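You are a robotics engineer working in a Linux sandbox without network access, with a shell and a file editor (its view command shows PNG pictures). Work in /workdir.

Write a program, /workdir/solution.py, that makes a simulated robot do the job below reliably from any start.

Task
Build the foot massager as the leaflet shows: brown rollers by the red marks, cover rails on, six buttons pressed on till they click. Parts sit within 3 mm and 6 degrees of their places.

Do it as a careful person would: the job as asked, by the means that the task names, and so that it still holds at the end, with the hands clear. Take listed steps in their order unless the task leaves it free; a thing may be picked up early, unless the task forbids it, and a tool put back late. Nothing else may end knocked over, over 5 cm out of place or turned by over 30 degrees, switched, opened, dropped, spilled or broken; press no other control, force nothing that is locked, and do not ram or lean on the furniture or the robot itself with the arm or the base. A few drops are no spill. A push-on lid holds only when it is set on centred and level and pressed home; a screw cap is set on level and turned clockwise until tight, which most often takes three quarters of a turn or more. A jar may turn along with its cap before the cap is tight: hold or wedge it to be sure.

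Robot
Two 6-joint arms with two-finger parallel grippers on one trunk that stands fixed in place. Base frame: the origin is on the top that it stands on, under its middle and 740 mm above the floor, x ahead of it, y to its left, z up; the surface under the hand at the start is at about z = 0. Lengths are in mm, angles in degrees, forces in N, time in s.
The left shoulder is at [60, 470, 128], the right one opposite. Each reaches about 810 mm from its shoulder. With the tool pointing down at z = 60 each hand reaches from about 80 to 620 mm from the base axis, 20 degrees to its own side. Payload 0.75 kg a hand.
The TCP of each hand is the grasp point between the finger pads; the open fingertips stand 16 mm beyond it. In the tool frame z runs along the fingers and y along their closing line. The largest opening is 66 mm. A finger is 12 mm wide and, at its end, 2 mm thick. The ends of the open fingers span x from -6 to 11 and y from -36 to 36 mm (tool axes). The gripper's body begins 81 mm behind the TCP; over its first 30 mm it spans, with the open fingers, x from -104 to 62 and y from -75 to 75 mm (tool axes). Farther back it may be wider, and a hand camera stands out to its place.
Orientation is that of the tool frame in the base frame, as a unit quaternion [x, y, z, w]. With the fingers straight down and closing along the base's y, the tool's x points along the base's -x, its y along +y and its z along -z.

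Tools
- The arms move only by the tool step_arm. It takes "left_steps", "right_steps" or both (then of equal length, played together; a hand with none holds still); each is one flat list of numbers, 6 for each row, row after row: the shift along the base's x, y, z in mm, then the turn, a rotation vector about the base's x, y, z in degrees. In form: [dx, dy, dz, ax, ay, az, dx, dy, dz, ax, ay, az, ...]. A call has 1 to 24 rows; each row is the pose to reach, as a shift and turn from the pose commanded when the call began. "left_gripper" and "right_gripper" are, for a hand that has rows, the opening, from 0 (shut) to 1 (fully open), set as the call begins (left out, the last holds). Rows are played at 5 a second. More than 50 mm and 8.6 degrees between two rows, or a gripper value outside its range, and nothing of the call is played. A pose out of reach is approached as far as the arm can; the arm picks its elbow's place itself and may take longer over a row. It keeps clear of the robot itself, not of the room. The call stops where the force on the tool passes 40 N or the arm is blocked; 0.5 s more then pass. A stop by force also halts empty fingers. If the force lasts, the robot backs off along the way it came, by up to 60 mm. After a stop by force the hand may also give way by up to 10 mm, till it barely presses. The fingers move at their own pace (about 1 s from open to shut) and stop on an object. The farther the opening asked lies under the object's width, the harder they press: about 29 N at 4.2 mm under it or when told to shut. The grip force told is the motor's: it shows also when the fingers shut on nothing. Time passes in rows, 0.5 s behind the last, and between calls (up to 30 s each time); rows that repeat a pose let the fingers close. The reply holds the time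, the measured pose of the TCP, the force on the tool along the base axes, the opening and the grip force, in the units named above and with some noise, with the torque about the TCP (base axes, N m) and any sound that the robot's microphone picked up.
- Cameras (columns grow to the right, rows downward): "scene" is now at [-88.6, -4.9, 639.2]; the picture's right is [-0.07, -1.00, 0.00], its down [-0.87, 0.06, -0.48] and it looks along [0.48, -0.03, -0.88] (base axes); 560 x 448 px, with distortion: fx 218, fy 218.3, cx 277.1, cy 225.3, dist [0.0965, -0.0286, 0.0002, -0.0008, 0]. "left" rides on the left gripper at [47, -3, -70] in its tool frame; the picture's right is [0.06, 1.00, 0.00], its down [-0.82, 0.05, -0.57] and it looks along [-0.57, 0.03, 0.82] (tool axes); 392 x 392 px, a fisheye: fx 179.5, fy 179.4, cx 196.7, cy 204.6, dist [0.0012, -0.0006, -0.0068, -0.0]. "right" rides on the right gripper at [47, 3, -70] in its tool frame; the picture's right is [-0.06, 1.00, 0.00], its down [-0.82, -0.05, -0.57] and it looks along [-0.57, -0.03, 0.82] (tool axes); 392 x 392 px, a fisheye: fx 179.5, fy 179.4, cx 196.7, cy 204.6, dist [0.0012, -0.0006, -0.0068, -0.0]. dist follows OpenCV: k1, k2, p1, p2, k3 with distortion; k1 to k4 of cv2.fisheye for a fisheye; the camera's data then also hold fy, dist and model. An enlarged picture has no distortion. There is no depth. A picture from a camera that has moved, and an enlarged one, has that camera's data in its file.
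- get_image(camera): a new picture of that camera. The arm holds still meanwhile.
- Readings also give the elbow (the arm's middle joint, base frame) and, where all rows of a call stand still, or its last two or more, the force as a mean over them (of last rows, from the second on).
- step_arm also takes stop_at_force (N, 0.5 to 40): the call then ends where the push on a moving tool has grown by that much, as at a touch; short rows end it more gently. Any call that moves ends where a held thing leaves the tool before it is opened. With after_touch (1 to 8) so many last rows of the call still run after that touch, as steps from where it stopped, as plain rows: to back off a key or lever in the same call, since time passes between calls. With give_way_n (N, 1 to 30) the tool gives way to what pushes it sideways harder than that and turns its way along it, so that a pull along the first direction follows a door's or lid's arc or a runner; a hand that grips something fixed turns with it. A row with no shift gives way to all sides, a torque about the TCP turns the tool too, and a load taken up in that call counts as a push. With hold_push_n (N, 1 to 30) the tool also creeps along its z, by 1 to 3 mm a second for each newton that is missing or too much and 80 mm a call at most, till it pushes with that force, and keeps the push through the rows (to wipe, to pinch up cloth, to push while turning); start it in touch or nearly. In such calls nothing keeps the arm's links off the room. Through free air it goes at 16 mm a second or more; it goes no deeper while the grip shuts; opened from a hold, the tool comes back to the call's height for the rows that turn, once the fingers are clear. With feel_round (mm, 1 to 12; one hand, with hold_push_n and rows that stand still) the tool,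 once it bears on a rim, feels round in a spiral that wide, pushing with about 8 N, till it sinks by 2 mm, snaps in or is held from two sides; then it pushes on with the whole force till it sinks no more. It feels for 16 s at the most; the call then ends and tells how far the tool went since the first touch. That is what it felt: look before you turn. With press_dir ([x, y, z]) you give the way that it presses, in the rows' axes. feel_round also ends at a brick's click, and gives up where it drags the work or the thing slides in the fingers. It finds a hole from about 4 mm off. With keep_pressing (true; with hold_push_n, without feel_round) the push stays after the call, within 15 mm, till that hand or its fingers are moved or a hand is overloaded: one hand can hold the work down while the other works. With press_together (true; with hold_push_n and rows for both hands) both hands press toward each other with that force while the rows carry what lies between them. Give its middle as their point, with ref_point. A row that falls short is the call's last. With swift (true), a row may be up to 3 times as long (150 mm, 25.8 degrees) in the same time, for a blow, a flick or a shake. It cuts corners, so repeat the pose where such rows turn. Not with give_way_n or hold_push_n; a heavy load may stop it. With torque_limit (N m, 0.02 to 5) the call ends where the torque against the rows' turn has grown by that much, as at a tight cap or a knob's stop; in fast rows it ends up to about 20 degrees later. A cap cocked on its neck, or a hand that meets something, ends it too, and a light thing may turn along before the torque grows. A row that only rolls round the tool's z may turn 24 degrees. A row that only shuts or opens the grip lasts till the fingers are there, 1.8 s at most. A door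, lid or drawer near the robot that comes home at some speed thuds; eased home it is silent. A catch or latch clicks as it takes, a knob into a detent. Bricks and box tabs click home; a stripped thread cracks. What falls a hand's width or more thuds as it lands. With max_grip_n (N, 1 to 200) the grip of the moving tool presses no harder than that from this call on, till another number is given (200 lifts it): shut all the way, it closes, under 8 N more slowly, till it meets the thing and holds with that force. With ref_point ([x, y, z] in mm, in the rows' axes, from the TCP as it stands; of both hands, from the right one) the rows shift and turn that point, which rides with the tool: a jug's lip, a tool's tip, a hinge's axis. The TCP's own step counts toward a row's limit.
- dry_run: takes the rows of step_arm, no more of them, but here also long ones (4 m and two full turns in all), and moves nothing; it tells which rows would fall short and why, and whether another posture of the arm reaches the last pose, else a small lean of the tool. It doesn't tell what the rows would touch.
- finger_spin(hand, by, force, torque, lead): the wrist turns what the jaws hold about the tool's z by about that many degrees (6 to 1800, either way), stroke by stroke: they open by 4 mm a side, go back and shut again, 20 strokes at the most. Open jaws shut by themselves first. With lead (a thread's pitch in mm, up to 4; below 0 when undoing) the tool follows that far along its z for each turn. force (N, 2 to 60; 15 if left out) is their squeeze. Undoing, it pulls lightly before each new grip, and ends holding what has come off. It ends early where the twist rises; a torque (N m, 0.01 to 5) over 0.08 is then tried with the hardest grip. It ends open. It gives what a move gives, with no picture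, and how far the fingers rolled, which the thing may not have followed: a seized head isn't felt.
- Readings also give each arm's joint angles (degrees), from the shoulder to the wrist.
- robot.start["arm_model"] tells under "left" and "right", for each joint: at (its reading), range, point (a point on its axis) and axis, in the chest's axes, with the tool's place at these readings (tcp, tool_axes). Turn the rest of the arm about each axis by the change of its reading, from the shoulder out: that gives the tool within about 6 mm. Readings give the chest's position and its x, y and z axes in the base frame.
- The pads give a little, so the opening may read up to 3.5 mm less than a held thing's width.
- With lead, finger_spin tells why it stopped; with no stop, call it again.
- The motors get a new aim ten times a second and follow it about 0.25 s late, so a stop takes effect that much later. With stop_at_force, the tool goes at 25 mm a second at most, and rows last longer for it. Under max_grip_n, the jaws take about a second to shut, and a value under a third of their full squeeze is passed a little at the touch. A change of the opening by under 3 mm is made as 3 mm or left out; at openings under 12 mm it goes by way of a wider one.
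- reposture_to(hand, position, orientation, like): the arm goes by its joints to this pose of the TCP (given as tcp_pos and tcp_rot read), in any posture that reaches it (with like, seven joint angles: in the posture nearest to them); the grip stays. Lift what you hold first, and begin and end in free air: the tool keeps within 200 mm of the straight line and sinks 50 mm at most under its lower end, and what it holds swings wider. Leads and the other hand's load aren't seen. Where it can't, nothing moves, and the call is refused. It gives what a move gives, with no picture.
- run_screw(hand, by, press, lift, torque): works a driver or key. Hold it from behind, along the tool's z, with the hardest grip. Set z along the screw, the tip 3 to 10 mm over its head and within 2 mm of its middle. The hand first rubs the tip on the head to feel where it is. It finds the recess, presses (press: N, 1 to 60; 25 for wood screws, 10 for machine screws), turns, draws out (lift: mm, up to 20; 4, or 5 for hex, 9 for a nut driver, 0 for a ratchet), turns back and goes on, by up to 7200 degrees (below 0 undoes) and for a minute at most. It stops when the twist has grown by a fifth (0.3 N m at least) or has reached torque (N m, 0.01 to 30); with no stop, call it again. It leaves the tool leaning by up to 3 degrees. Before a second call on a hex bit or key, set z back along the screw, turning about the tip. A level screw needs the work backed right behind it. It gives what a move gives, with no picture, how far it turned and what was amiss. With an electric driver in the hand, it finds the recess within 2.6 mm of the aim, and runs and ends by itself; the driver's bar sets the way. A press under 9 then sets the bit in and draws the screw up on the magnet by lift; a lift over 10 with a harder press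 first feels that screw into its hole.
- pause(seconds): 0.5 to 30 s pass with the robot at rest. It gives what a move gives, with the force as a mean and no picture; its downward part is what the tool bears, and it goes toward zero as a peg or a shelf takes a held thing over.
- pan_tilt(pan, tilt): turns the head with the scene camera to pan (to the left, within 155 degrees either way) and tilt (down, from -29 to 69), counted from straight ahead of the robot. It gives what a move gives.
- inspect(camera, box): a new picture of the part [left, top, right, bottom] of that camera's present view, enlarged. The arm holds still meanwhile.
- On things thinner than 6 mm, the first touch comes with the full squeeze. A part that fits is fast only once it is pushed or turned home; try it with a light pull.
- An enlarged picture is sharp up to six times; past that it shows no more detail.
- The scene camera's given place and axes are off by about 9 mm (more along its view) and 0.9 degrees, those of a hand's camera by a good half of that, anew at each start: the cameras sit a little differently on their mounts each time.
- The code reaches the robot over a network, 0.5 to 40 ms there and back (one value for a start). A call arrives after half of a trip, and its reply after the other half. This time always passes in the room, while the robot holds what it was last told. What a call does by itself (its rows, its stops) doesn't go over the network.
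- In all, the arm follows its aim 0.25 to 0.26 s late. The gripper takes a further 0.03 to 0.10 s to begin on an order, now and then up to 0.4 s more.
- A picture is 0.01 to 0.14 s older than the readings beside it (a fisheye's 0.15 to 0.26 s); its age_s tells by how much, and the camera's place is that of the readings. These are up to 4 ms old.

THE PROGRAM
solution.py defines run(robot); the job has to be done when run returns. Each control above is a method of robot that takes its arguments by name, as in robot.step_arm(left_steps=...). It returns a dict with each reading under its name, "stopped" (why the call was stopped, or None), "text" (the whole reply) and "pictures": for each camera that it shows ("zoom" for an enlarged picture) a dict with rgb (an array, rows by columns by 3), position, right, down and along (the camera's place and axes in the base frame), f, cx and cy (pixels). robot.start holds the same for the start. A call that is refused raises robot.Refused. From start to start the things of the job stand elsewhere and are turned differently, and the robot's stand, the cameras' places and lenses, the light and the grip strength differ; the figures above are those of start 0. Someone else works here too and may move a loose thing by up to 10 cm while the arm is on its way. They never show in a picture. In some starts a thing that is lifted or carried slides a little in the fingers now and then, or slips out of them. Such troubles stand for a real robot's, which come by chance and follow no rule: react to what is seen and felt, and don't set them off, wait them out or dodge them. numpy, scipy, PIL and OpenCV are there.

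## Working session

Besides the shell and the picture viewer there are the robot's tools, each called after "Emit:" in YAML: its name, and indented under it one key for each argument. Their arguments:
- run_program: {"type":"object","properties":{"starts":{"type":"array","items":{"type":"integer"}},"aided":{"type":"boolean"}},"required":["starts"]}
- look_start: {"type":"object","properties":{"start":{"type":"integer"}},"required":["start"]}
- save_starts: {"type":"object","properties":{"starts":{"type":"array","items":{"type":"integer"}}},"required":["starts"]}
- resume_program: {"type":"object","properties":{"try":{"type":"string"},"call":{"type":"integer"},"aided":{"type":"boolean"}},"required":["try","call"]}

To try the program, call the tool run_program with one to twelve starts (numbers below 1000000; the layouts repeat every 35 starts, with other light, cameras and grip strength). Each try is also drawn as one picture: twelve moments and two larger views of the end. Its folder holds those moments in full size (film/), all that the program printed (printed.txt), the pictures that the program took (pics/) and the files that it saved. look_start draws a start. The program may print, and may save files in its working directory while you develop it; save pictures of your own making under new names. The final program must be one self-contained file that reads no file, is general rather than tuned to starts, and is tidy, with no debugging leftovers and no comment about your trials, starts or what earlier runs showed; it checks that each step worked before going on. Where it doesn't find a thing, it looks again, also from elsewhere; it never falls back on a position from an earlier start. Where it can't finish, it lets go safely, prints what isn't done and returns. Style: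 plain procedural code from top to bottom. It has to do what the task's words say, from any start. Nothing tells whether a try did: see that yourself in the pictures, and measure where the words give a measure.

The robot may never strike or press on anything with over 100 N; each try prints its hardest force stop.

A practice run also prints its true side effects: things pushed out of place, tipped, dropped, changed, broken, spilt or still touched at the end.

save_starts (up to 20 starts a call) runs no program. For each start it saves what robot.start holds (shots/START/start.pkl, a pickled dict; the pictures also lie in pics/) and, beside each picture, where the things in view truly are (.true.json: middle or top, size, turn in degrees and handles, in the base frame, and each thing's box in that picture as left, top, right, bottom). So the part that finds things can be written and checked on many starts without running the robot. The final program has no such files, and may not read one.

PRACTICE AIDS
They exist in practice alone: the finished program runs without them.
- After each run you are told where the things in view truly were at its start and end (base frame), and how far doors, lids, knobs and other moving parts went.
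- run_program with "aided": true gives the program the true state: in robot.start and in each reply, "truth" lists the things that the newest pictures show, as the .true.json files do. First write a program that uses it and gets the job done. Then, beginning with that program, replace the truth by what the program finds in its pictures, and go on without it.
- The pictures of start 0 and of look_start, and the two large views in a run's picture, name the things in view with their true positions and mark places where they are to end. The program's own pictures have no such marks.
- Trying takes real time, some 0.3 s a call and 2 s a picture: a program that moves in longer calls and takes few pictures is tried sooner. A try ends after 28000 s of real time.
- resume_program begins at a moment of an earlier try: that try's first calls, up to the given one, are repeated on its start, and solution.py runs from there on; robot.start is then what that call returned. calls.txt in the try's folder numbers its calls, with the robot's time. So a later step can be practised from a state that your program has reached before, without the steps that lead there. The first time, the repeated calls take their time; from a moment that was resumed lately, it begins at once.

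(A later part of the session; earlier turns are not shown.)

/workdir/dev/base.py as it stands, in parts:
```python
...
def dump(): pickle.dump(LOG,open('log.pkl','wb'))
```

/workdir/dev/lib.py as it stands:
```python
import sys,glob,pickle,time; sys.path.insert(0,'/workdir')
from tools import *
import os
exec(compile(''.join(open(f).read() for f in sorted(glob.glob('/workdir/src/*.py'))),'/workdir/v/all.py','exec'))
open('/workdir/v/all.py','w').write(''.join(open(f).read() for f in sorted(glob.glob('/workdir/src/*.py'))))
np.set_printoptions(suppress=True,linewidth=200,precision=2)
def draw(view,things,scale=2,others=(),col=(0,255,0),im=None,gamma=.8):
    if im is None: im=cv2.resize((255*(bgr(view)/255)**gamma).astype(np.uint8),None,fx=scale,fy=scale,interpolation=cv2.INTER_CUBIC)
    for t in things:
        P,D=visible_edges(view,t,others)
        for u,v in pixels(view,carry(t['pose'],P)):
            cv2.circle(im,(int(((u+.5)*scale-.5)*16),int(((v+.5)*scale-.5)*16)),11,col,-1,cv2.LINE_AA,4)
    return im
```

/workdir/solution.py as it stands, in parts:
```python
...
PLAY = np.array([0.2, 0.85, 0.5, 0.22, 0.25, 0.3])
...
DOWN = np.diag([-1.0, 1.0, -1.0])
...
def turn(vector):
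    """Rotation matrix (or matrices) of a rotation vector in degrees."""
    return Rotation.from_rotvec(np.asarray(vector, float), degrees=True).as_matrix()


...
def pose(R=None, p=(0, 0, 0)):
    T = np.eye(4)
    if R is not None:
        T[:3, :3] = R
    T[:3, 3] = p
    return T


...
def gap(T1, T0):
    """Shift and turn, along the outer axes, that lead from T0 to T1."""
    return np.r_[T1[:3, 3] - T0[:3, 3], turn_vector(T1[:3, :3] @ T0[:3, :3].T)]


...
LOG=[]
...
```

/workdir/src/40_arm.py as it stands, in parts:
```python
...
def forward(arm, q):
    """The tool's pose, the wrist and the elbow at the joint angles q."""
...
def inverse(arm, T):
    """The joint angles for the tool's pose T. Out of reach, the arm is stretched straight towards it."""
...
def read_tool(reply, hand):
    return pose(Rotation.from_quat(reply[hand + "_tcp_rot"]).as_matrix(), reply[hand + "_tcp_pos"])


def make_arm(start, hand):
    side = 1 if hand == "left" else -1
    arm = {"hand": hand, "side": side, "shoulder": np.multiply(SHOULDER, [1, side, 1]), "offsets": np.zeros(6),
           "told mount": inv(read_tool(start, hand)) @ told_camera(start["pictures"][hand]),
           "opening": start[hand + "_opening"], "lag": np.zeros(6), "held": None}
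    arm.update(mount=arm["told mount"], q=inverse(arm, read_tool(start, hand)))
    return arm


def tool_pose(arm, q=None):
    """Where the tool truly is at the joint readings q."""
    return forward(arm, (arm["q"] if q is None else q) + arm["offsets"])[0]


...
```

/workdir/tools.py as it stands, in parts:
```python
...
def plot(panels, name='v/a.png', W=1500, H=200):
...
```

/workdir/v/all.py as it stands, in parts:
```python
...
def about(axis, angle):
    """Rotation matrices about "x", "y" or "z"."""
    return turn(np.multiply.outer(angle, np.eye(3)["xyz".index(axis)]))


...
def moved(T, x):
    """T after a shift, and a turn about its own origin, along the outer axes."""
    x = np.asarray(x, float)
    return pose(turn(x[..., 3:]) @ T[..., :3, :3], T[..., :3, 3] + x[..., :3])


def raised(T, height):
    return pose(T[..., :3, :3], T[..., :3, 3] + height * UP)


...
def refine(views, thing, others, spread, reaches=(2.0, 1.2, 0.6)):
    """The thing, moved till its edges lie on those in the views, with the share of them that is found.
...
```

View /workdir/v/a.png

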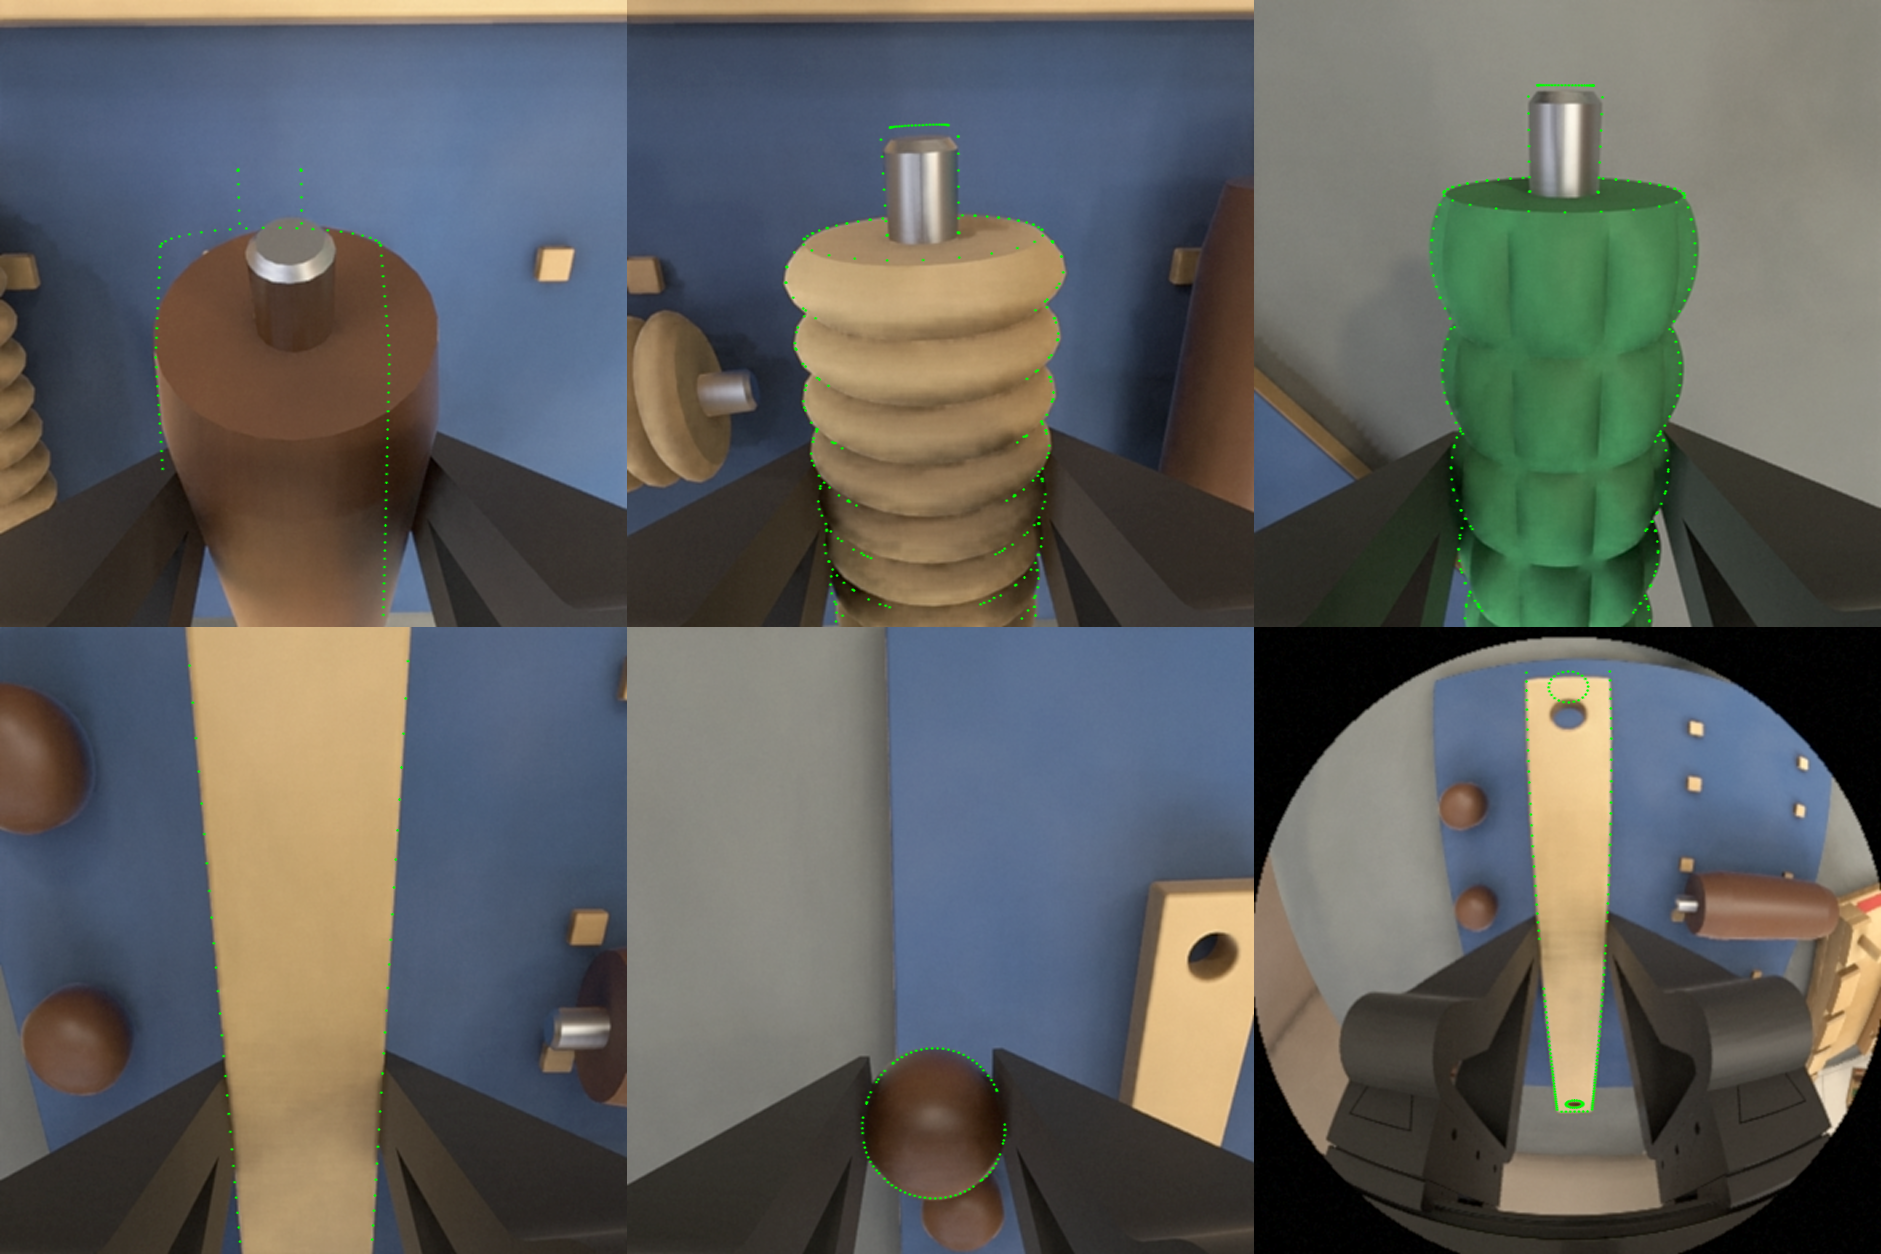

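```bash
cd /workdir
cat >> src/40_arm.py <<'E'
def play(robot, arm, commands, **options):
    """Leads the arm through these commands, which are given as joint angles."""
    hand, poses = arm["hand"], forward(arm, np.vstack([arm["command"], commands]))[0]
    for i in range(0, len(commands), 24):
        rows = gap(poses[i + 1:i + 25], poses[i])
        reply = robot.step_arm(**{hand + "_steps": rows.ravel().tolist()}, **options)
        arm.update(q=inverse(arm, read_tool(reply, hand)), command=commands[i + len(rows) - 1],
                   opening=reply[hand + "_opening"], force=np.array(reply.get(hand + "_mean force", reply[hand + "_wrist_force"])))
        if reply["stopped"]:
            arm["command"] = arm["q"]
            break
    return reply


def stride(robot, arm, goal, pace=30, rest=2, **options):
    """One move of the joints towards the tool's pose goal, with each joint's play taken up at once."""
    way = inverse(arm, goal) - arm["offsets"] - arm["q"]
    first = np.where(abs(way) > DEAD, arm["q"] + np.sign(way) * PLAY, arm["command"])
    way = np.where(abs(way) > DEAD, way, 0)
    for count in itertools.count(1):
        t = np.linspace(0, 1, count + 1)
        commands = first + np.outer(0.3 * t + 0.35 * (1 - np.cos(np.pi * t)), way)
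        poses = forward(arm, commands)[0]
        steps = gap(poses[1:], poses[:-1])
        if norm(steps[:, :3], axis=1).max() < pace and norm(steps[:, 3:], axis=1).max() < 7.5:
            break
    return play(robot, arm, np.vstack([commands] + [commands[-1]] * rest), **options), way


E
sed -i 's/"lag": np.zeros(6), //; s/    arm.update(mount=arm\["told mount"\], q=inverse(arm, read_tool(start, hand)))/    arm["q"] = arm["command"] = inverse(arm, read_tool(start, hand))\n    arm["mount"] = arm["told mount"]/' src/40_arm.py
cat > dev/e7.py <<'E'
import pickle
def run(robot):
    global DEAD
    st=robot.start; arms={h:make_arm(st,h) for h in('left','right')}; DEAD=.03
    for a in arms.values(): stride(robot,a,pose(DOWN,[280,350*a['side'],280]))
    rng=np.random.default_rng(1); LOG=[]
    for h,a in arms.items():
        for k in range(18):
            while True:
                T=pose(turn(np.r_[rng.normal(size=2)*8,0])@about('z',rng.uniform(-180,180))@DOWN,[rng.uniform(150,400),a['side']*rng.uniform(-60,300),rng.uniform(120,150)]); q=inverse(a,T)
                if q[2]>35 and abs(q[5])<160: break
            mode=k%3; DEAD=(.03,.08,.03)[mode]
            for stage,goal in enumerate([raised(T,30)]+[T]*6+[raised(T,-2*j) for j in range(1,6)]):
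                q0=a['q'].copy(); c0=a['command'].copy()
                r,way=stride(robot,a,goal,pace=30 if stage==0 else 8,rest=2 if mode<2 else 5)
                LOG.append((h,k,mode,stage,q0,c0,way,a['q'].copy(),a['command'].copy(),gap(tool_pose(a),goal),a['force'],r['time_s']))
                went=abs(a['q']-q0)>.15
                a['command']=np.where(went&(abs(way)>.15),a['q']+np.sign(way)*PLAY,a['command'])
    pickle.dump(LOG,open('log.pkl','wb'))
E
cat src/*.py dev/e7.py > solution.py
```

```text
(no output)
```

Emit:
run_program:
  starts: [2,40]
  aided: true

```text
start 2: the program crashed; ended at 471 s after 264 calls; force stops 0; side effects: none; picture: runs/013_start2/film.png
truly, at the start (base frame, mm): roller frame middle [335.0, 18.0, 29.0], turned -4.0 degrees; smooth foot roller middle [387.0, 276.0, 23.0], turned -89.0 degrees; ribbed foot roller middle [255.0, 273.0, 23.0], turned -89.0 degrees; knobbed foot roller middle [453.0, 277.0, 23.0], turned -89.0 degrees; ribbed foot roller middle [321.0, 274.0, 23.0], turned -89.0 degrees; smooth foot roller middle [323.0, -200.0, 23.0], turned -90.0 degrees; ribbed foot roller middle [455.0, -200.0, 23.0], turned -90.0 degrees; knobbed foot roller middle [186.0, -188.0, 16.0], turned 87.0 degrees; ribbed foot roller middle [389.0, -200.0, 23.0], turned -90.0 degrees; cover rail middle [352.0, 356.0, 14.0], turned -89.0 degrees; cover rail middle [351.0, 407.0, 14.0], turned -89.0 degrees; cover rail middle [355.0, -281.0, 14.0], turned -90.0 degrees; wooden button middle [93.0, -327.0, 9.0], turned 15.0 degrees; wooden button middle [280.0, -333.0, 17.0], turned -90.0 degrees; wooden button middle [322.0, -328.0, 17.0], turned 80.0 degrees; wooden button middle [380.0, -333.0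, 17.0], turned -90.0 degrees
truly, at the end (base frame, mm): roller frame middle [335.0, 18.0, 29.0], turned -4.0 degrees; smooth foot roller middle [387.0, 276.0, 23.0], turned -89.0 degrees; ribbed foot roller middle [255.0, 273.0, 23.0], turned -89.0 degrees; knobbed foot roller middle [453.0, 277.0, 23.0], turned -89.0 degrees; ribbed foot roller middle [321.0, 274.0, 23.0], turned -89.0 degrees; smooth foot roller middle [323.0, -200.0, 23.0], turned -90.0 degrees; ribbed foot roller middle [455.0, -200.0, 23.0], turned -90.0 degrees; knobbed foot roller middle [186.0, -188.0, 16.0], turned 87.0 degrees; ribbed foot roller middle [389.0, -200.0, 23.0], turned -90.0 degrees; cover rail middle [352.0, 356.0, 14.0], turned -89.0 degrees; cover rail middle [351.0, 407.0, 14.0], turned -89.0 degrees; cover rail middle [355.0, -281.0, 14.0], turned -90.0 degrees; wooden button middle [93.0, -327.0, 9.0], turned 15.0 degrees; wooden button middle [280.0, -333.0, 17.0], turned -90.0 degrees; wooden button middle [322.0, -328.0, 17.0], turned 80.0 degrees; wooden button middle [380.0, -333.0, 17.0], turned -90.0 degrees
Traceback (most recent call last):
  File "solution.py", line 470, in run
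    r,way=stride(robot,a,goal,pace=30 if stage==0 else 8,rest=2 if mode<2 else 5)
          ~~~~~~^^^^^^^^^^^^^^^^^^^^^^^^^^^^^^^^^^^^^^^^^^^^^^^^^^^^^^^^^^^^^^^^^
  File "solution.py", line 453, in stride
    return play(robot, arm, np.vstack([commands] + [commands[-1]] * rest), **options), way
           ~~~~^^^^^^^^^^^^^^^^^^^^^^^^^^^^^^^^^^^^^^^^^^^^^^^^^^^^^^^^^^^^^^^^^^^^^^
  File "solution.py", line 432, in play
    reply = robot.step_arm(**{hand + "_steps": rows.ravel().tolist()}, **options)
Refused: row 1 steps farther than a row can; nothing moved

start 40: the program crashed; ended at 721 s after 387 calls; force stops 2, the hardest at 48 N; side effects: none; picture: runs/013_start40/film.png
truly, at the start (base frame, mm): roller frame middle [355.0, 27.0, 29.0], turned 93.0 degrees; smooth foot roller middle [365.0, 281.0, 23.0], turned -91.0 degrees; ribbed foot roller middle [233.0, 283.0, 23.0], turned -91.0 degrees; knobbed foot roller middle [464.0, 290.0, 23.0], turned -5.0 degrees; ribbed foot roller middle [299.0, 282.0, 23.0], turned -91.0 degrees; smooth foot roller middle [323.0, -200.0, 23.0], turned -90.0 degrees; ribbed foot roller middle [487.0, -210.0, 23.0], turned -91.0 degrees; knobbed foot roller middle [143.0, -78.0, 16.0], turned 27.0 degrees; ribbed foot roller middle [389.0, -200.0, 23.0], turned -90.0 degrees; cover rail middle [332.0, 362.0, 14.0], turned -91.0 degrees; cover rail middle [333.0, 413.0, 14.0], turned -91.0 degrees; cover rail middle [355.0, -281.0, 14.0], turned -90.0 degrees; wooden button middle [101.0, -320.0, 9.0], turned -135.0 degrees; wooden button middle [279.0, -362.0, 12.0], turned -29.0 degrees; wooden button middle [336.0, -397.0, 10.0], turned 167.0 degrees; wooden button middle [380.0, -333.0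, 17.0], turned -90.0 degrees
truly, at the end (base frame, mm): roller frame middle [355.0, 27.0, 29.0], turned 93.0 degrees; smooth foot roller middle [365.0, 281.0, 23.0], turned -91.0 degrees; ribbed foot roller middle [233.0, 283.0, 23.0], turned -91.0 degrees; knobbed foot roller middle [464.0, 290.0, 23.0], turned -5.0 degrees; ribbed foot roller middle [299.0, 282.0, 23.0], turned -91.0 degrees; smooth foot roller middle [323.0, -200.0, 23.0], turned -90.0 degrees; ribbed foot roller middle [487.0, -210.0, 23.0], turned -91.0 degrees; knobbed foot roller middle [143.0, -78.0, 16.0], turned 27.0 degrees; ribbed foot roller middle [389.0, -200.0, 23.0], turned -90.0 degrees; cover rail middle [332.0, 362.0, 14.0], turned -91.0 degrees; cover rail middle [333.0, 413.0, 14.0], turned -91.0 degrees; cover rail middle [355.0, -281.0, 14.0], turned -90.0 degrees; wooden button middle [101.0, -320.0, 9.0], turned -135.0 degrees; wooden button middle [279.0, -362.0, 12.0], turned -29.0 degrees; wooden button middle [336.0, -397.0, 10.0], turned 167.0 degrees; wooden button middle [380.0, -333.0, 17.0], turned -90.0 degrees
Traceback (most recent call last):
  File "solution.py", line 470, in run
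    r,way=stride(robot,a,goal,pace=30 if stage==0 else 8,rest=2 if mode<2 else 5)
          ~~~~~~^^^^^^^^^^^^^^^^^^^^^^^^^^^^^^^^^^^^^^^^^^^^^^^^^^^^^^^^^^^^^^^^^
  File "solution.py", line 453, in stride
    return play(robot, arm, np.vstack([commands] + [commands[-1]] * rest), **options), way
           ~~~~^^^^^^^^^^^^^^^^^^^^^^^^^^^^^^^^^^^^^^^^^^^^^^^^^^^^^^^^^^^^^^^^^^^^^^
  File "solution.py", line 432, in play
    reply = robot.step_arm(**{hand + "_steps": rows.ravel().tolist()}, **options)
Refused: row 1 steps farther than a row can; nothing moved
```

```bash
cd /workdir && tail -4 runs/013_start2/calls.txt | cut -c1-400; grep -n -i "stop\|short" runs/013_start40/calls.txt | head -5 | cut -c1-400; tail -3 runs/013_start40/calls.txt | cut -c1-300; ls runs/013_start40
```

```text
260 468.6 s step_arm
261 469.3 s step_arm
262 470.0 s step_arm
263 470.9 s step_arm
384 716.4 s step_arm
385 719.4 s step_arm
386 721.3 s step_arm
calls.txt
film
film.png
pics
printed.txt
solution.py
```

View /workdir/runs/013_start40/film.png

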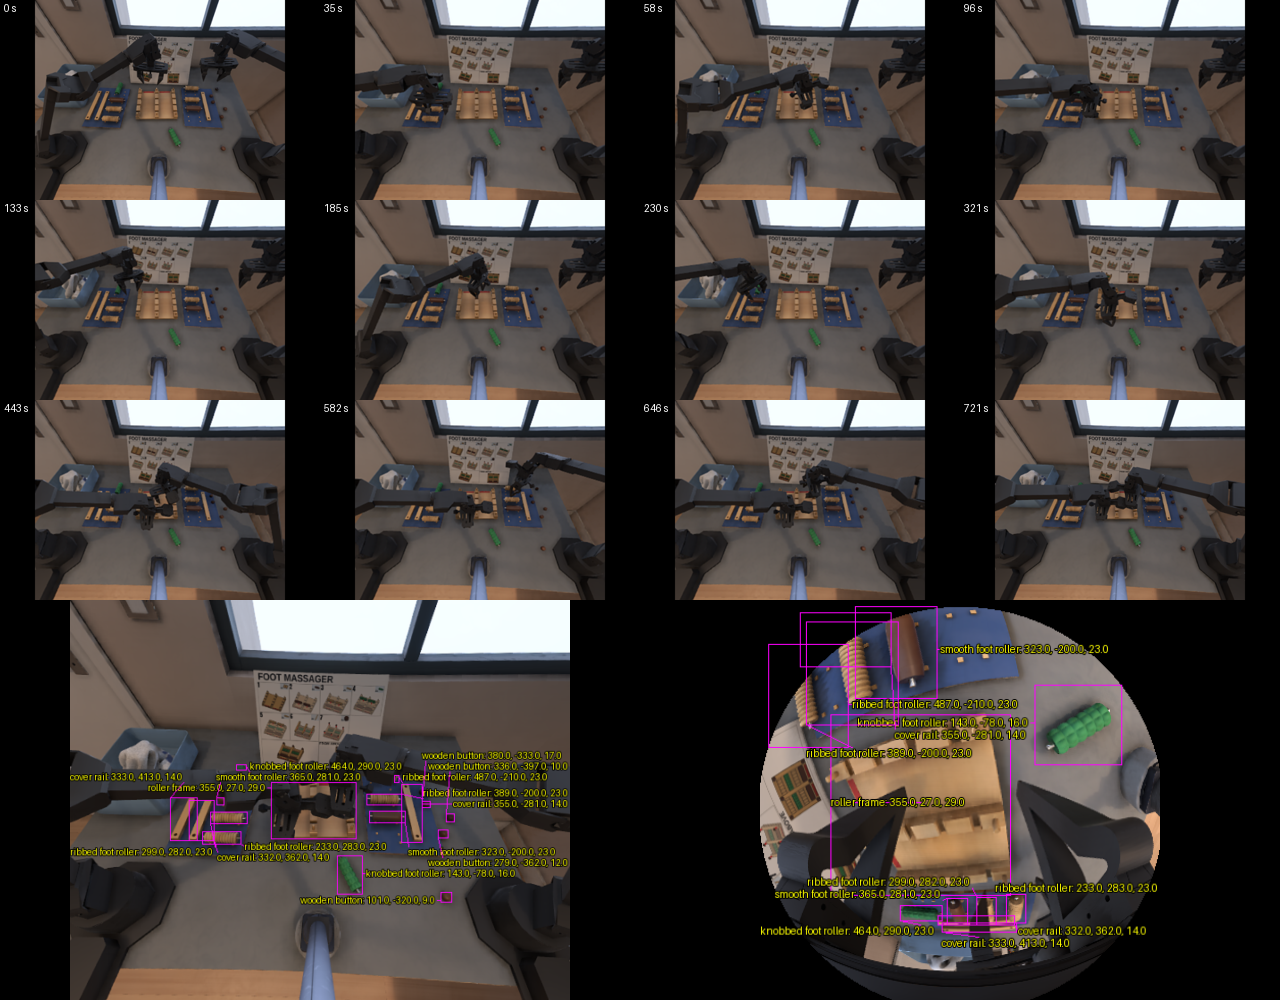

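```bash
cd /workdir && python - <<'E'
s=open('dev/e7.py').read()
s=s.replace("    pickle.dump","        stride(robot,a,pose(DOWN,[280,350*a['side'],280]))\n    pickle.dump")
open('dev/e7.py','w').write(s)
E
cat src/*.py dev/e7.py > solution.py
```

```text
(no output)
```

Emit:
run_program:
  starts: [2,40]
  aided: true

```text
start 2: the program crashed; ended at 19 s after 8 calls; force stops 0; side effects: none; picture: runs/014_start2/film.png
truly, at the start (base frame, mm): roller frame middle [335.0, 18.0, 29.0], turned -4.0 degrees; smooth foot roller middle [387.0, 276.0, 23.0], turned -89.0 degrees; ribbed foot roller middle [255.0, 273.0, 23.0], turned -89.0 degrees; knobbed foot roller middle [453.0, 277.0, 23.0], turned -89.0 degrees; ribbed foot roller middle [321.0, 274.0, 23.0], turned -89.0 degrees; smooth foot roller middle [323.0, -200.0, 23.0], turned -90.0 degrees; ribbed foot roller middle [455.0, -200.0, 23.0], turned -90.0 degrees; knobbed foot roller middle [186.0, -188.0, 16.0], turned 87.0 degrees; ribbed foot roller middle [389.0, -200.0, 23.0], turned -90.0 degrees; cover rail middle [352.0, 356.0, 14.0], turned -89.0 degrees; cover rail middle [351.0, 407.0, 14.0], turned -89.0 degrees; cover rail middle [355.0, -281.0, 14.0], turned -90.0 degrees; wooden button middle [93.0, -327.0, 9.0], turned 15.0 degrees; wooden button middle [280.0, -333.0, 17.0], turned -90.0 degrees; wooden button middle [322.0, -328.0, 17.0], turned 80.0 degrees; wooden button middle [380.0, -333.0, 17.0], turned -90.0 degrees
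truly, at the end (base frame, mm): roller frame middle [335.0, 18.0, 29.0], turned -4.0 degrees; smooth foot roller middle [387.0, 276.0, 23.0], turned -89.0 degrees; ribbed foot roller middle [255.0, 273.0, 23.0], turned -89.0 degrees; knobbed foot roller middle [453.0, 277.0, 23.0], turned -89.0 degrees; ribbed foot roller middle [321.0, 274.0, 23.0], turned -89.0 degrees; smooth foot roller middle [323.0, -200.0, 23.0], turned -90.0 degrees; ribbed foot roller middle [455.0, -200.0, 23.0], turned -90.0 degrees; knobbed foot roller middle [186.0, -188.0, 16.0], turned 87.0 degrees; ribbed foot roller middle [389.0, -200.0, 23.0], turned -90.0 degrees; cover rail middle [352.0, 356.0, 14.0], turned -89.0 degrees; cover rail middle [351.0, 407.0, 14.0], turned -89.0 degrees; cover rail middle [355.0, -281.0, 14.0], turned -90.0 degrees; wooden button middle [93.0, -327.0, 9.0], turned 15.0 degrees; wooden button middle [280.0, -333.0, 17.0], turned -90.0 degrees; wooden button middle [322.0, -328.0, 17.0], turned 80.0 degrees; wooden button middle [380.0, -333.0, 17.0], turned -90.0 degrees
Traceback (most recent call last):
  File "solution.py", line 470, in run
    r,way=stride(robot,a,goal,pace=30 if stage==0 else 8,rest=2 if mode<2 else 5)
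          ~~~~~~^^^^^^^^^^^^^^^^^^^^^^^^^^^^^^^^^^^^^^^^^^^^^^^^^^^^^^^^^^^^^^^^^
  File "solution.py", line 453, in stride
    return play(robot, arm, np.vstack([commands] + [commands[-1]] * rest), **options), way
           ~~~~^^^^^^^^^^^^^^^^^^^^^^^^^^^^^^^^^^^^^^^^^^^^^^^^^^^^^^^^^^^^^^^^^^^^^^
  File "solution.py", line 432, in play
    reply = robot.step_arm(**{hand + "_steps": rows.ravel().tolist()}, **options)
Refused: row 1 steps farther than a row can; nothing moved

start 40: the program ran to its end; ended at 843 s after 447 calls; force stops 0; side effects: none; picture: runs/014_start40/film.png
truly, at the start (base frame, mm): roller frame middle [355.0, 27.0, 29.0], turned 93.0 degrees; smooth foot roller middle [365.0, 281.0, 23.0], turned -91.0 degrees; ribbed foot roller middle [233.0, 283.0, 23.0], turned -91.0 degrees; knobbed foot roller middle [464.0, 290.0, 23.0], turned -5.0 degrees; ribbed foot roller middle [299.0, 282.0, 23.0], turned -91.0 degrees; smooth foot roller middle [323.0, -200.0, 23.0], turned -90.0 degrees; ribbed foot roller middle [487.0, -210.0, 23.0], turned -91.0 degrees; knobbed foot roller middle [143.0, -78.0, 16.0], turned 27.0 degrees; ribbed foot roller middle [389.0, -200.0, 23.0], turned -90.0 degrees; cover rail middle [332.0, 362.0, 14.0], turned -91.0 degrees; cover rail middle [333.0, 413.0, 14.0], turned -91.0 degrees; cover rail middle [355.0, -281.0, 14.0], turned -90.0 degrees; wooden button middle [101.0, -320.0, 9.0], turned -135.0 degrees; wooden button middle [279.0, -362.0, 12.0], turned -29.0 degrees; wooden button middle [336.0, -397.0, 10.0], turned 167.0 degrees; wooden button middle [380.0, -333.0, 17.0], turned -90.0 degrees
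truly, at the end (base frame, mm): roller frame middle [355.0, 27.0, 29.0], turned 93.0 degrees; smooth foot roller middle [365.0, 281.0, 23.0], turned -91.0 degrees; ribbed foot roller middle [233.0, 283.0, 23.0], turned -91.0 degrees; knobbed foot roller middle [464.0, 290.0, 23.0], turned -5.0 degrees; ribbed foot roller middle [299.0, 282.0, 23.0], turned -91.0 degrees; smooth foot roller middle [323.0, -200.0, 23.0], turned -90.0 degrees; ribbed foot roller middle [487.0, -210.0, 23.0], turned -91.0 degrees; knobbed foot roller middle [143.0, -78.0, 16.0], turned 27.0 degrees; ribbed foot roller middle [389.0, -200.0, 23.0], turned -90.0 degrees; cover rail middle [332.0, 362.0, 14.0], turned -91.0 degrees; cover rail middle [333.0, 413.0, 14.0], turned -91.0 degrees; cover rail middle [355.0, -281.0, 14.0], turned -90.0 degrees; wooden button middle [101.0, -320.0, 9.0], turned -135.0 degrees; wooden button middle [279.0, -362.0, 12.0], turned -29.0 degrees; wooden button middle [336.0, -397.0, 10.0], turned 167.0 degrees; wooden button middle [380.0, -333.0, 17.0], turned -90.0 degrees
```

```bash
cd /workdir && cat > dev/an7.py <<'E'
from lib import *
import sys
L=sum([pickle.load(open(f,'rb')) for f in sorted(glob.glob(f'runs/{sys.argv[1]}_*/log.pkl'))],[])
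for mode in range(3):
    print('mode',mode)
    for st in range(12):
        E=np.array([l[9] for l in L if l[2]==mode and l[3]==st])
        print(st,'xy med %.2f p90 %.2f'%tuple(np.percentile(norm(E[:,:2],axis=1),[50,90])),'z %.2f'%np.sqrt((E[:,2]**2).mean()),'rot',np.sqrt((E[:,3:]**2).mean(0)))
for j in range(6):
    R=np.array([(l[6][j],(l[7]-l[4])[j],(l[5]-l[4])[j]) for l in L if l[3]>=2])
    same=np.sign(R[:,0])==np.sign(R[:,2]); 
    f=lambda m:'n%d mean %.2f sd %.2f'%(m.sum(),((R[m,1]-R[m,0])*np.sign(R[m,0])).mean(),((R[m,1]-R[m,0])*np.sign(R[m,0])).std())
    print(j,'still sd %.3f'%R[R[:,0]==0,1].std(),'| same',f(same&(R[:,0]!=0)),'| rev',f(~same&(R[:,0]!=0)))
E
python dev/an7.py 014
```

```text
mode 0
0 xy med 1.52 p90 2.86 z 4.66 rot [1.02 1.06 0.32]
1 xy med 1.81 p90 3.85 z 2.30 rot [0.31 0.48 0.31]
2 xy med 1.62 p90 2.79 z 3.15 rot [0.45 0.34 0.33]
3 xy med 1.49 p90 3.16 z 2.30 rot [0.4  0.45 0.32]
4 xy med 2.12 p90 3.10 z 3.15 rot [0.42 0.39 0.26]
5 xy med 1.53 p90 2.71 z 2.60 rot [0.42 0.32 0.2 ]
6 xy med 1.31 p90 3.78 z 3.62 rot [0.58 0.4  0.23]
7 xy med 1.37 p90 2.68 z 2.99 rot [0.4  0.41 0.24]
8 xy med 1.15 p90 1.96 z 2.61 rot [0.32 0.29 0.31]
9 xy med 1.23 p90 2.42 z 2.51 rot [0.34 0.28 0.31]
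10 xy med 0.78 p90 1.80 z 2.65 rot [0.39 0.29 0.35]
11 xy med 1.41 p90 2.08 z 2.45 rot [0.39 0.39 0.25]
mode 1
0 xy med 1.86 p90 3.02 z 4.57 rot [1.48 1.16 0.43]
1 xy med 1.50 p90 3.06 z 2.47 rot [0.48 0.32 0.3 ]
2 xy med 1.53 p90 2.98 z 3.32 rot [0.56 0.46 0.35]
3 xy med 1.52 p90 2.57 z 2.43 rot [0.41 0.2  0.39]
4 xy med 1.33 p90 2.07 z 3.65 rot [0.53 0.24 0.38]
5 xy med 1.11 p90 3.06 z 3.12 rot [0.67 0.32 0.4 ]
6 xy med 1.32 p90 2.37 z 2.81 rot [0.45 0.39 0.33]
7 xy med 1.33 p90 1.98 z 2.32 rot [0.45 0.24 0.27]
8 xy med 0.91 p90 2.46 z 2.05 rot [0.39 0.27 0.32]
9 xy med 0.98 p90 1.53 z 1.85 rot [0.3  0.16 0.27]
10 xy med 1.20 p90 1.72 z 2.28 rot [0.36 0.24 0.25]
11 xy med 1.17 p90 3.27 z 2.24 rot [0.38 0.22 0.24]
mode 2
0 xy med 2.17 p90 4.13 z 6.65 rot [1.33 1.56 0.37]
1 xy med 1.57 p90 3.17 z 2.99 rot [0.45 0.22 0.26]
2 xy med 2.17 p90 3.08 z 3.48 rot [0.49 0.41 0.48]
3 xy med 1.30 p90 2.76 z 2.79 rot [0.39 0.35 0.25]
4 xy med 2.00 p90 3.45 z 3.61 rot [0.44 0.39 0.23]
5 xy med 1.45 p90 2.15 z 3.51 rot [0.46 0.21 0.29]
6 xy med 1.32 p90 2.85 z 2.52 rot [0.36 0.2  0.2 ]
7 xy med 1.17 p90 1.86 z 2.73 rot [0.31 0.18 0.32]
8 xy med 1.48 p90 2.70 z 3.25 rot [0.4  0.27 0.25]
9 xy med 1.26 p90 2.35 z 2.16 rot [0.46 0.44 0.2 ]
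10 xy med 1.38 p90 3.11 z 2.04 rot [0.42 0.28 0.31]
11 xy med 1.47 p90 2.70 z 2.80 rot [0.46 0.31 0.25]
0 still sd 0.091 | same n140 mean -0.05 sd 0.12 | rev n114 mean 0.08 sd 0.15
1 still sd 0.160 | same n68 mean 0.01 sd 0.18 | rev n250 mean 0.31 sd 0.31
2 still sd 0.255 | same n120 mean 0.05 sd 0.30 | rev n197 mean 0.34 sd 0.33
3 still sd 0.186 | same n125 mean -0.01 sd 0.22 | rev n164 mean 0.15 sd 0.19
4 still sd 0.233 | same n192 mean 0.03 sd 0.29 | rev n144 mean 0.29 sd 0.29
5 still sd 0.234 | same n110 mean 0.01 sd 0.28 | rev n211 mean 0.26 sd 0.27
```

```bash
cd /workdir && python - <<'E'
import sys; sys.path.insert(0,'dev')
from lib import *
L=pickle.load(open('runs/014_start40/log.pkl','rb'))
t=0
for l in L[12:48]:
    print('%2d'%l[3],'dt %.1f'%(l[11]-t),'dc',l[8]-l[5],'dq',l[7]-l[4],'lag',l[8]-l[7]); t=l[11]
E
cat runs/014_start2/calls.txt
```

```text
 0 dt 36.1 dc [ -14.44  -60.25   78.34   -2.86  -25.88 -159.05] dq [ -14.91  -59.02   74.26   -1.8   -20.94 -159.5 ] lag [ 0.31 -1.79  3.58 -1.09 -4.57  0.71]
 1 dt 2.7 dc [  0.91   2.43   7.49  -1.09 -10.37   2.32] dq [ 0.46  1.79  6.98 -1.14 -9.48  1.9 ] lag [ 0.25 -0.21  1.02 -0.17 -1.14  0.12]
 2 dt 1.4 dc [ 0.   -2.76  0.52  0.   -0.89 -0.78] dq [ 0.04 -1.82  0.55 -0.04 -1.28 -0.77] lag [ 0.16 -0.09  0.46 -0.18  0.14  0.29]
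 3 dt 1.3 dc [0.   2.46 0.   0.49 0.89 1.19] dq [-0.01  1.05  0.22  0.46  0.69  1.16] lag [ 0.16  0.56  0.28 -0.15 -0.05 -0.28]
 4 dt 1.3 dc [ 0.   -1.99 -1.04 -0.44 -0.8  -1.18] dq [ 0.01 -0.82 -0.45 -0.32 -0.59 -0.74] lag [ 0.15 -0.33 -0.3  -0.27  0.04 -0.13]
 5 dt 1.3 dc [0.   2.22 1.2  0.   0.79 0.77] dq [-0.14  1.32  0.29 -0.2   0.97  0.21] lag [ 0.29  0.06  0.4  -0.02 -0.43  0.26]
 6 dt 1.4 dc [ 0.05 -2.49 -1.1   0.39 -1.18  0.  ] dq [-0.01 -1.26 -0.34  0.43 -1.4  -0.06] lag [ 0.35 -0.38 -0.25 -0.07  0.47  0.36]
 7 dt 1.3 dc [ 0.    2.3   1.28 -0.46  0.81  0.  ] dq [ 0.05  1.05  0.75 -0.44  0.49  0.27] lag [ 0.3   0.4   0.27 -0.09  0.07  0.08]
 8 dt 1.3 dc [ 0.   -2.01  0.    0.56 -1.09 -0.54] dq [ 0.08 -1.09  0.1   0.36 -0.68 -0.31] lag [ 0.22 -0.07  0.4  -0.02 -0.16 -0.15]
 9 dt 1.3 dc [ 0.    2.63  0.32 -0.46 -0.32  0.81] dq [ 0.1   1.58  0.33 -0.09 -0.44  0.39] lag [ 0.12  0.19  0.39 -0.39 -0.13  0.12]
10 dt 1.3 dc [-0.4  -2.21  0.16 -0.02 -0.29 -0.73] dq [-0.54 -0.93 -0.    0.06 -0.22 -0.73] lag [ 0.26 -0.43  0.67 -0.47 -0.32  0.3 ]
11 dt 1.4 dc [ 0.4   2.26  0.27 -0.02 -0.49  0.65] dq [ 0.21  1.    0.68 -0.01 -0.69  0.46] lag [ 0.45  0.42  0.26 -0.48 -0.04  0.48]
 0 dt 5.1 dc [ -1.71  42.99 -66.61   5.85  18.54  84.9 ] dq [ -0.72  45.43 -68.9    3.82  20.43  85.63] lag [-0.79 -1.59  2.79  1.55 -2.14 -0.44]
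 1 dt 2.7 dc [-0.59 -3.87  9.57  1.31 -8.44 -1.22] dq [-0.44 -2.28  9.18  1.32 -8.41 -0.39] lag [-0.36 -0.74 -0.1   0.22  0.22 -0.53]
 2 dt 1.9 dc [-0.16  1.81 -1.6   0.    0.97 -0.23] dq [-0.27 -0.1  -0.3   0.12  0.46 -0.2 ] lag [-0.09  1.06 -0.8   0.1   0.26 -0.33]
 3 dt 2.0 dc [ 0.51  0.   -0.3  -0.44  0.   -0.03] dq [ 0.09  0.1  -0.71 -0.16  0.23 -0.31] lag [ 0.22  0.96 -0.1  -0.18  0.02 -0.02]
 4 dt 1.9 dc [ 0.    0.    1.4   0.44 -0.49  0.6 ] dq [-0.02  0.06  1.28  0.27 -0.91  0.12] lag [ 0.25  0.9  -0.38 -0.01  0.44  0.46]
 5 dt 1.9 dc [ 0.    0.   -1.88 -0.44  1.19  0.  ] dq [ 0.25  0.24 -2.18 -0.51  1.65  0.12] lag [-0.    0.66  0.81  0.06 -0.71  0.34]
 6 dt 1.9 dc [-0.4  -1.7   2.31  0.72 -1.46  0.  ] dq [-0.11 -0.45  2.24  0.75 -1.48  0.14] lag [-0.3  -0.59 -0.44 -0.25  0.27  0.2 ]
 7 dt 1.9 dc [ 0.    2.   -1.62 -0.91  0.66 -0.59] dq [-0.07  0.3  -0.81 -0.88  0.22 -0.53] lag [-0.22  0.85 -0.32  0.19  0.2   0.13]
 8 dt 2.0 dc [ 0.    0.04  1.49  0.85 -0.91  0.61] dq [-0.12  0.04  0.74  0.7  -0.61  0.3 ] lag [-0.11  0.86  0.25 -0.08 -0.05  0.44]
 9 dt 1.9 dc [ 0.4   0.05  0.05 -0.74 -0.15  0.14] dq [ 0.24  0.21 -0.01 -0.82 -0.    0.28] lag [ 0.05  0.69  0.57  0.31 -0.4   0.16]
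10 dt 1.9 dc [-0.4  -1.65  0.3   0.97 -0.35 -0.59] dq [-0.09  0.03 -0.06  0.85 -0.01 -0.13] lag [-0.26 -0.99  0.92 -0.1  -0.74 -0.3 ]
11 dt 1.9 dc [ 0.    0.05  0.3  -0.76 -0.35  0.  ] dq [-0.11 -0.06  0.55 -0.29 -0.67 -0.06] lag [-0.15 -0.88  0.67 -0.25 -0.41 -0.25]
 0 dt 7.7 dc [   1.71  -28.53   31.18    0.81   -3.26 -159.69] dq [   1.39  -26.96   27.86    1.17    0.98 -160.14] lag [ 0.17 -2.46  3.82 -0.59 -4.49  0.2 ]
 1 dt 2.5 dc [ 0.   -0.44  7.73 -1.27 -9.8   1.18] dq [-0.02 -0.77  7.84 -1.44 -9.4   0.81] lag [ 0.22 -0.53  0.39  0.39 -0.65  0.06]
 2 dt 1.3 dc [ 0.    2.02 -1.11  1.05 -0.4  -0.84] dq [-0.05  0.68 -0.13  1.09 -0.92 -0.78] lag [ 0.27  0.5  -0.48 -0.26  0.27  0.25]
 3 dt 1.4 dc [-0.03 -2.05  0.   -0.92  1.02  1.15] dq [-0.11 -0.64 -0.07 -0.46  0.8   0.84] lag [ 0.36 -0.57 -0.42 -0.24 -0.04  0.01]
 4 dt 1.3 dc [ 0.    1.98  1.    0.   -0.79 -0.89] dq [-0.    0.58  0.56 -0.35 -0.54 -0.28] lag [ 0.36  0.55  0.02  0.13  0.01 -0.31]
 5 dt 1.3 dc [ 0.   -2.   -1.    0.42  0.76  0.  ] dq [-0.1  -0.39 -0.57  0.54  0.65 -0.36] lag [ 0.46 -0.76 -0.41  0.02 -0.14  0.06]
 6 dt 1.3 dc [ 0.    1.79  1.09 -0.64 -0.89  0.59] dq [-0.05  0.37  0.51 -0.61 -0.72  0.48] lag [0.51 0.57 0.08 0.18 0.07 0.18]
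 7 dt 1.3 dc [ 0.   -1.6  -0.73  0.84 -0.05 -0.72] dq [ 0.07 -0.06 -0.39  0.49 -0.11 -0.25] lag [ 0.44 -0.97 -0.25  0.13 -0.19 -0.16]
 8 dt 1.4 dc [ 0.    0.    1.27 -0.53 -0.37  0.61] dq [ 0.   -0.3   0.71 -0.07 -0.3   0.35] lag [ 0.43 -0.67  0.31 -0.25 -0.26  0.09]
 9 dt 1.3 dc [ 0.    1.9   0.08  0.   -0.38 -0.59] dq [-0.02  0.6   0.3  -0.06 -0.33 -0.65] lag [ 0.46  0.63  0.28 -0.19 -0.29  0.14]
10 dt 1.3 dc [ 0.   -1.82  0.27  0.44 -0.41  1.04] dq [ 0.29 -0.44  0.39 -0.05 -0.41  1.44] lag [ 0.17 -0.53  0.15  0.3  -0.25 -0.7 ]
11 dt 1.3 dc [ 0.    1.81 -0.74 -0.   -0.37 -1.59] dq [-0.05  0.63 -0.59  0.18 -0.27 -1.57] lag [ 0.25  0.65 -0.    0.11 -0.35  0.27]
1 4.5 s step_arm
2 6.9 s step_arm
3 12.2 s step_arm
4 13.3 s step_arm
5 15.0 s step_arm
6 16.9 s step_arm
7 18.8 s step_arm
```

```bash
cd /workdir && cat > dev/an7b.py <<'E'
from lib import *
import sys
L=pickle.load(open('runs/014_start40/log.pkl','rb')); st=pickle.load(open('shots/5/start.pkl','rb'))
pan=[]
for h in('left','right'):
    a=make_arm(st,h); l=[x for x in L if x[0]==h]
    rows=[gap(forward(a,x[8])[0],forward(a,x[5])[0]) for x in l]; Q=np.array([x[7] for x in l])
    def cmds(x):
        T=moved(forward(a,l[0][4])[0],x); out=[]
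        for r in rows: T=moved(T,r); out.append(T)
        return inverse(a,np.array(out))
    r=least_squares(lambda x:((cmds(x)-Q)/PLAY).ravel(),np.zeros(6),loss='soft_l1'); print(r.x)
    lag=cmds(r.x)-Q; print(lag.mean(0),lag.std(0))
    if h=='left': pan+=[('J%d'%j,[lag[:150,j]]) for j in range(6)]+[('q2',[Q[:150,2]])]
plot(pan,H=150)
E
python dev/an7b.py
```

```text
[-0.82  0.95  3.3  -0.57 -1.13  0.17]
[-0.   -0.87 -0.27 -0.07 -0.07  0.01] [0.18 0.75 0.52 0.19 0.3  0.28]
[-2.19 -1.94  4.11  0.28 -0.78 -0.27]
[ 0.01 -0.88 -0.27  0.   -0.07  0.  ] [0.17 0.7  0.4  0.21 0.27 0.26]
```

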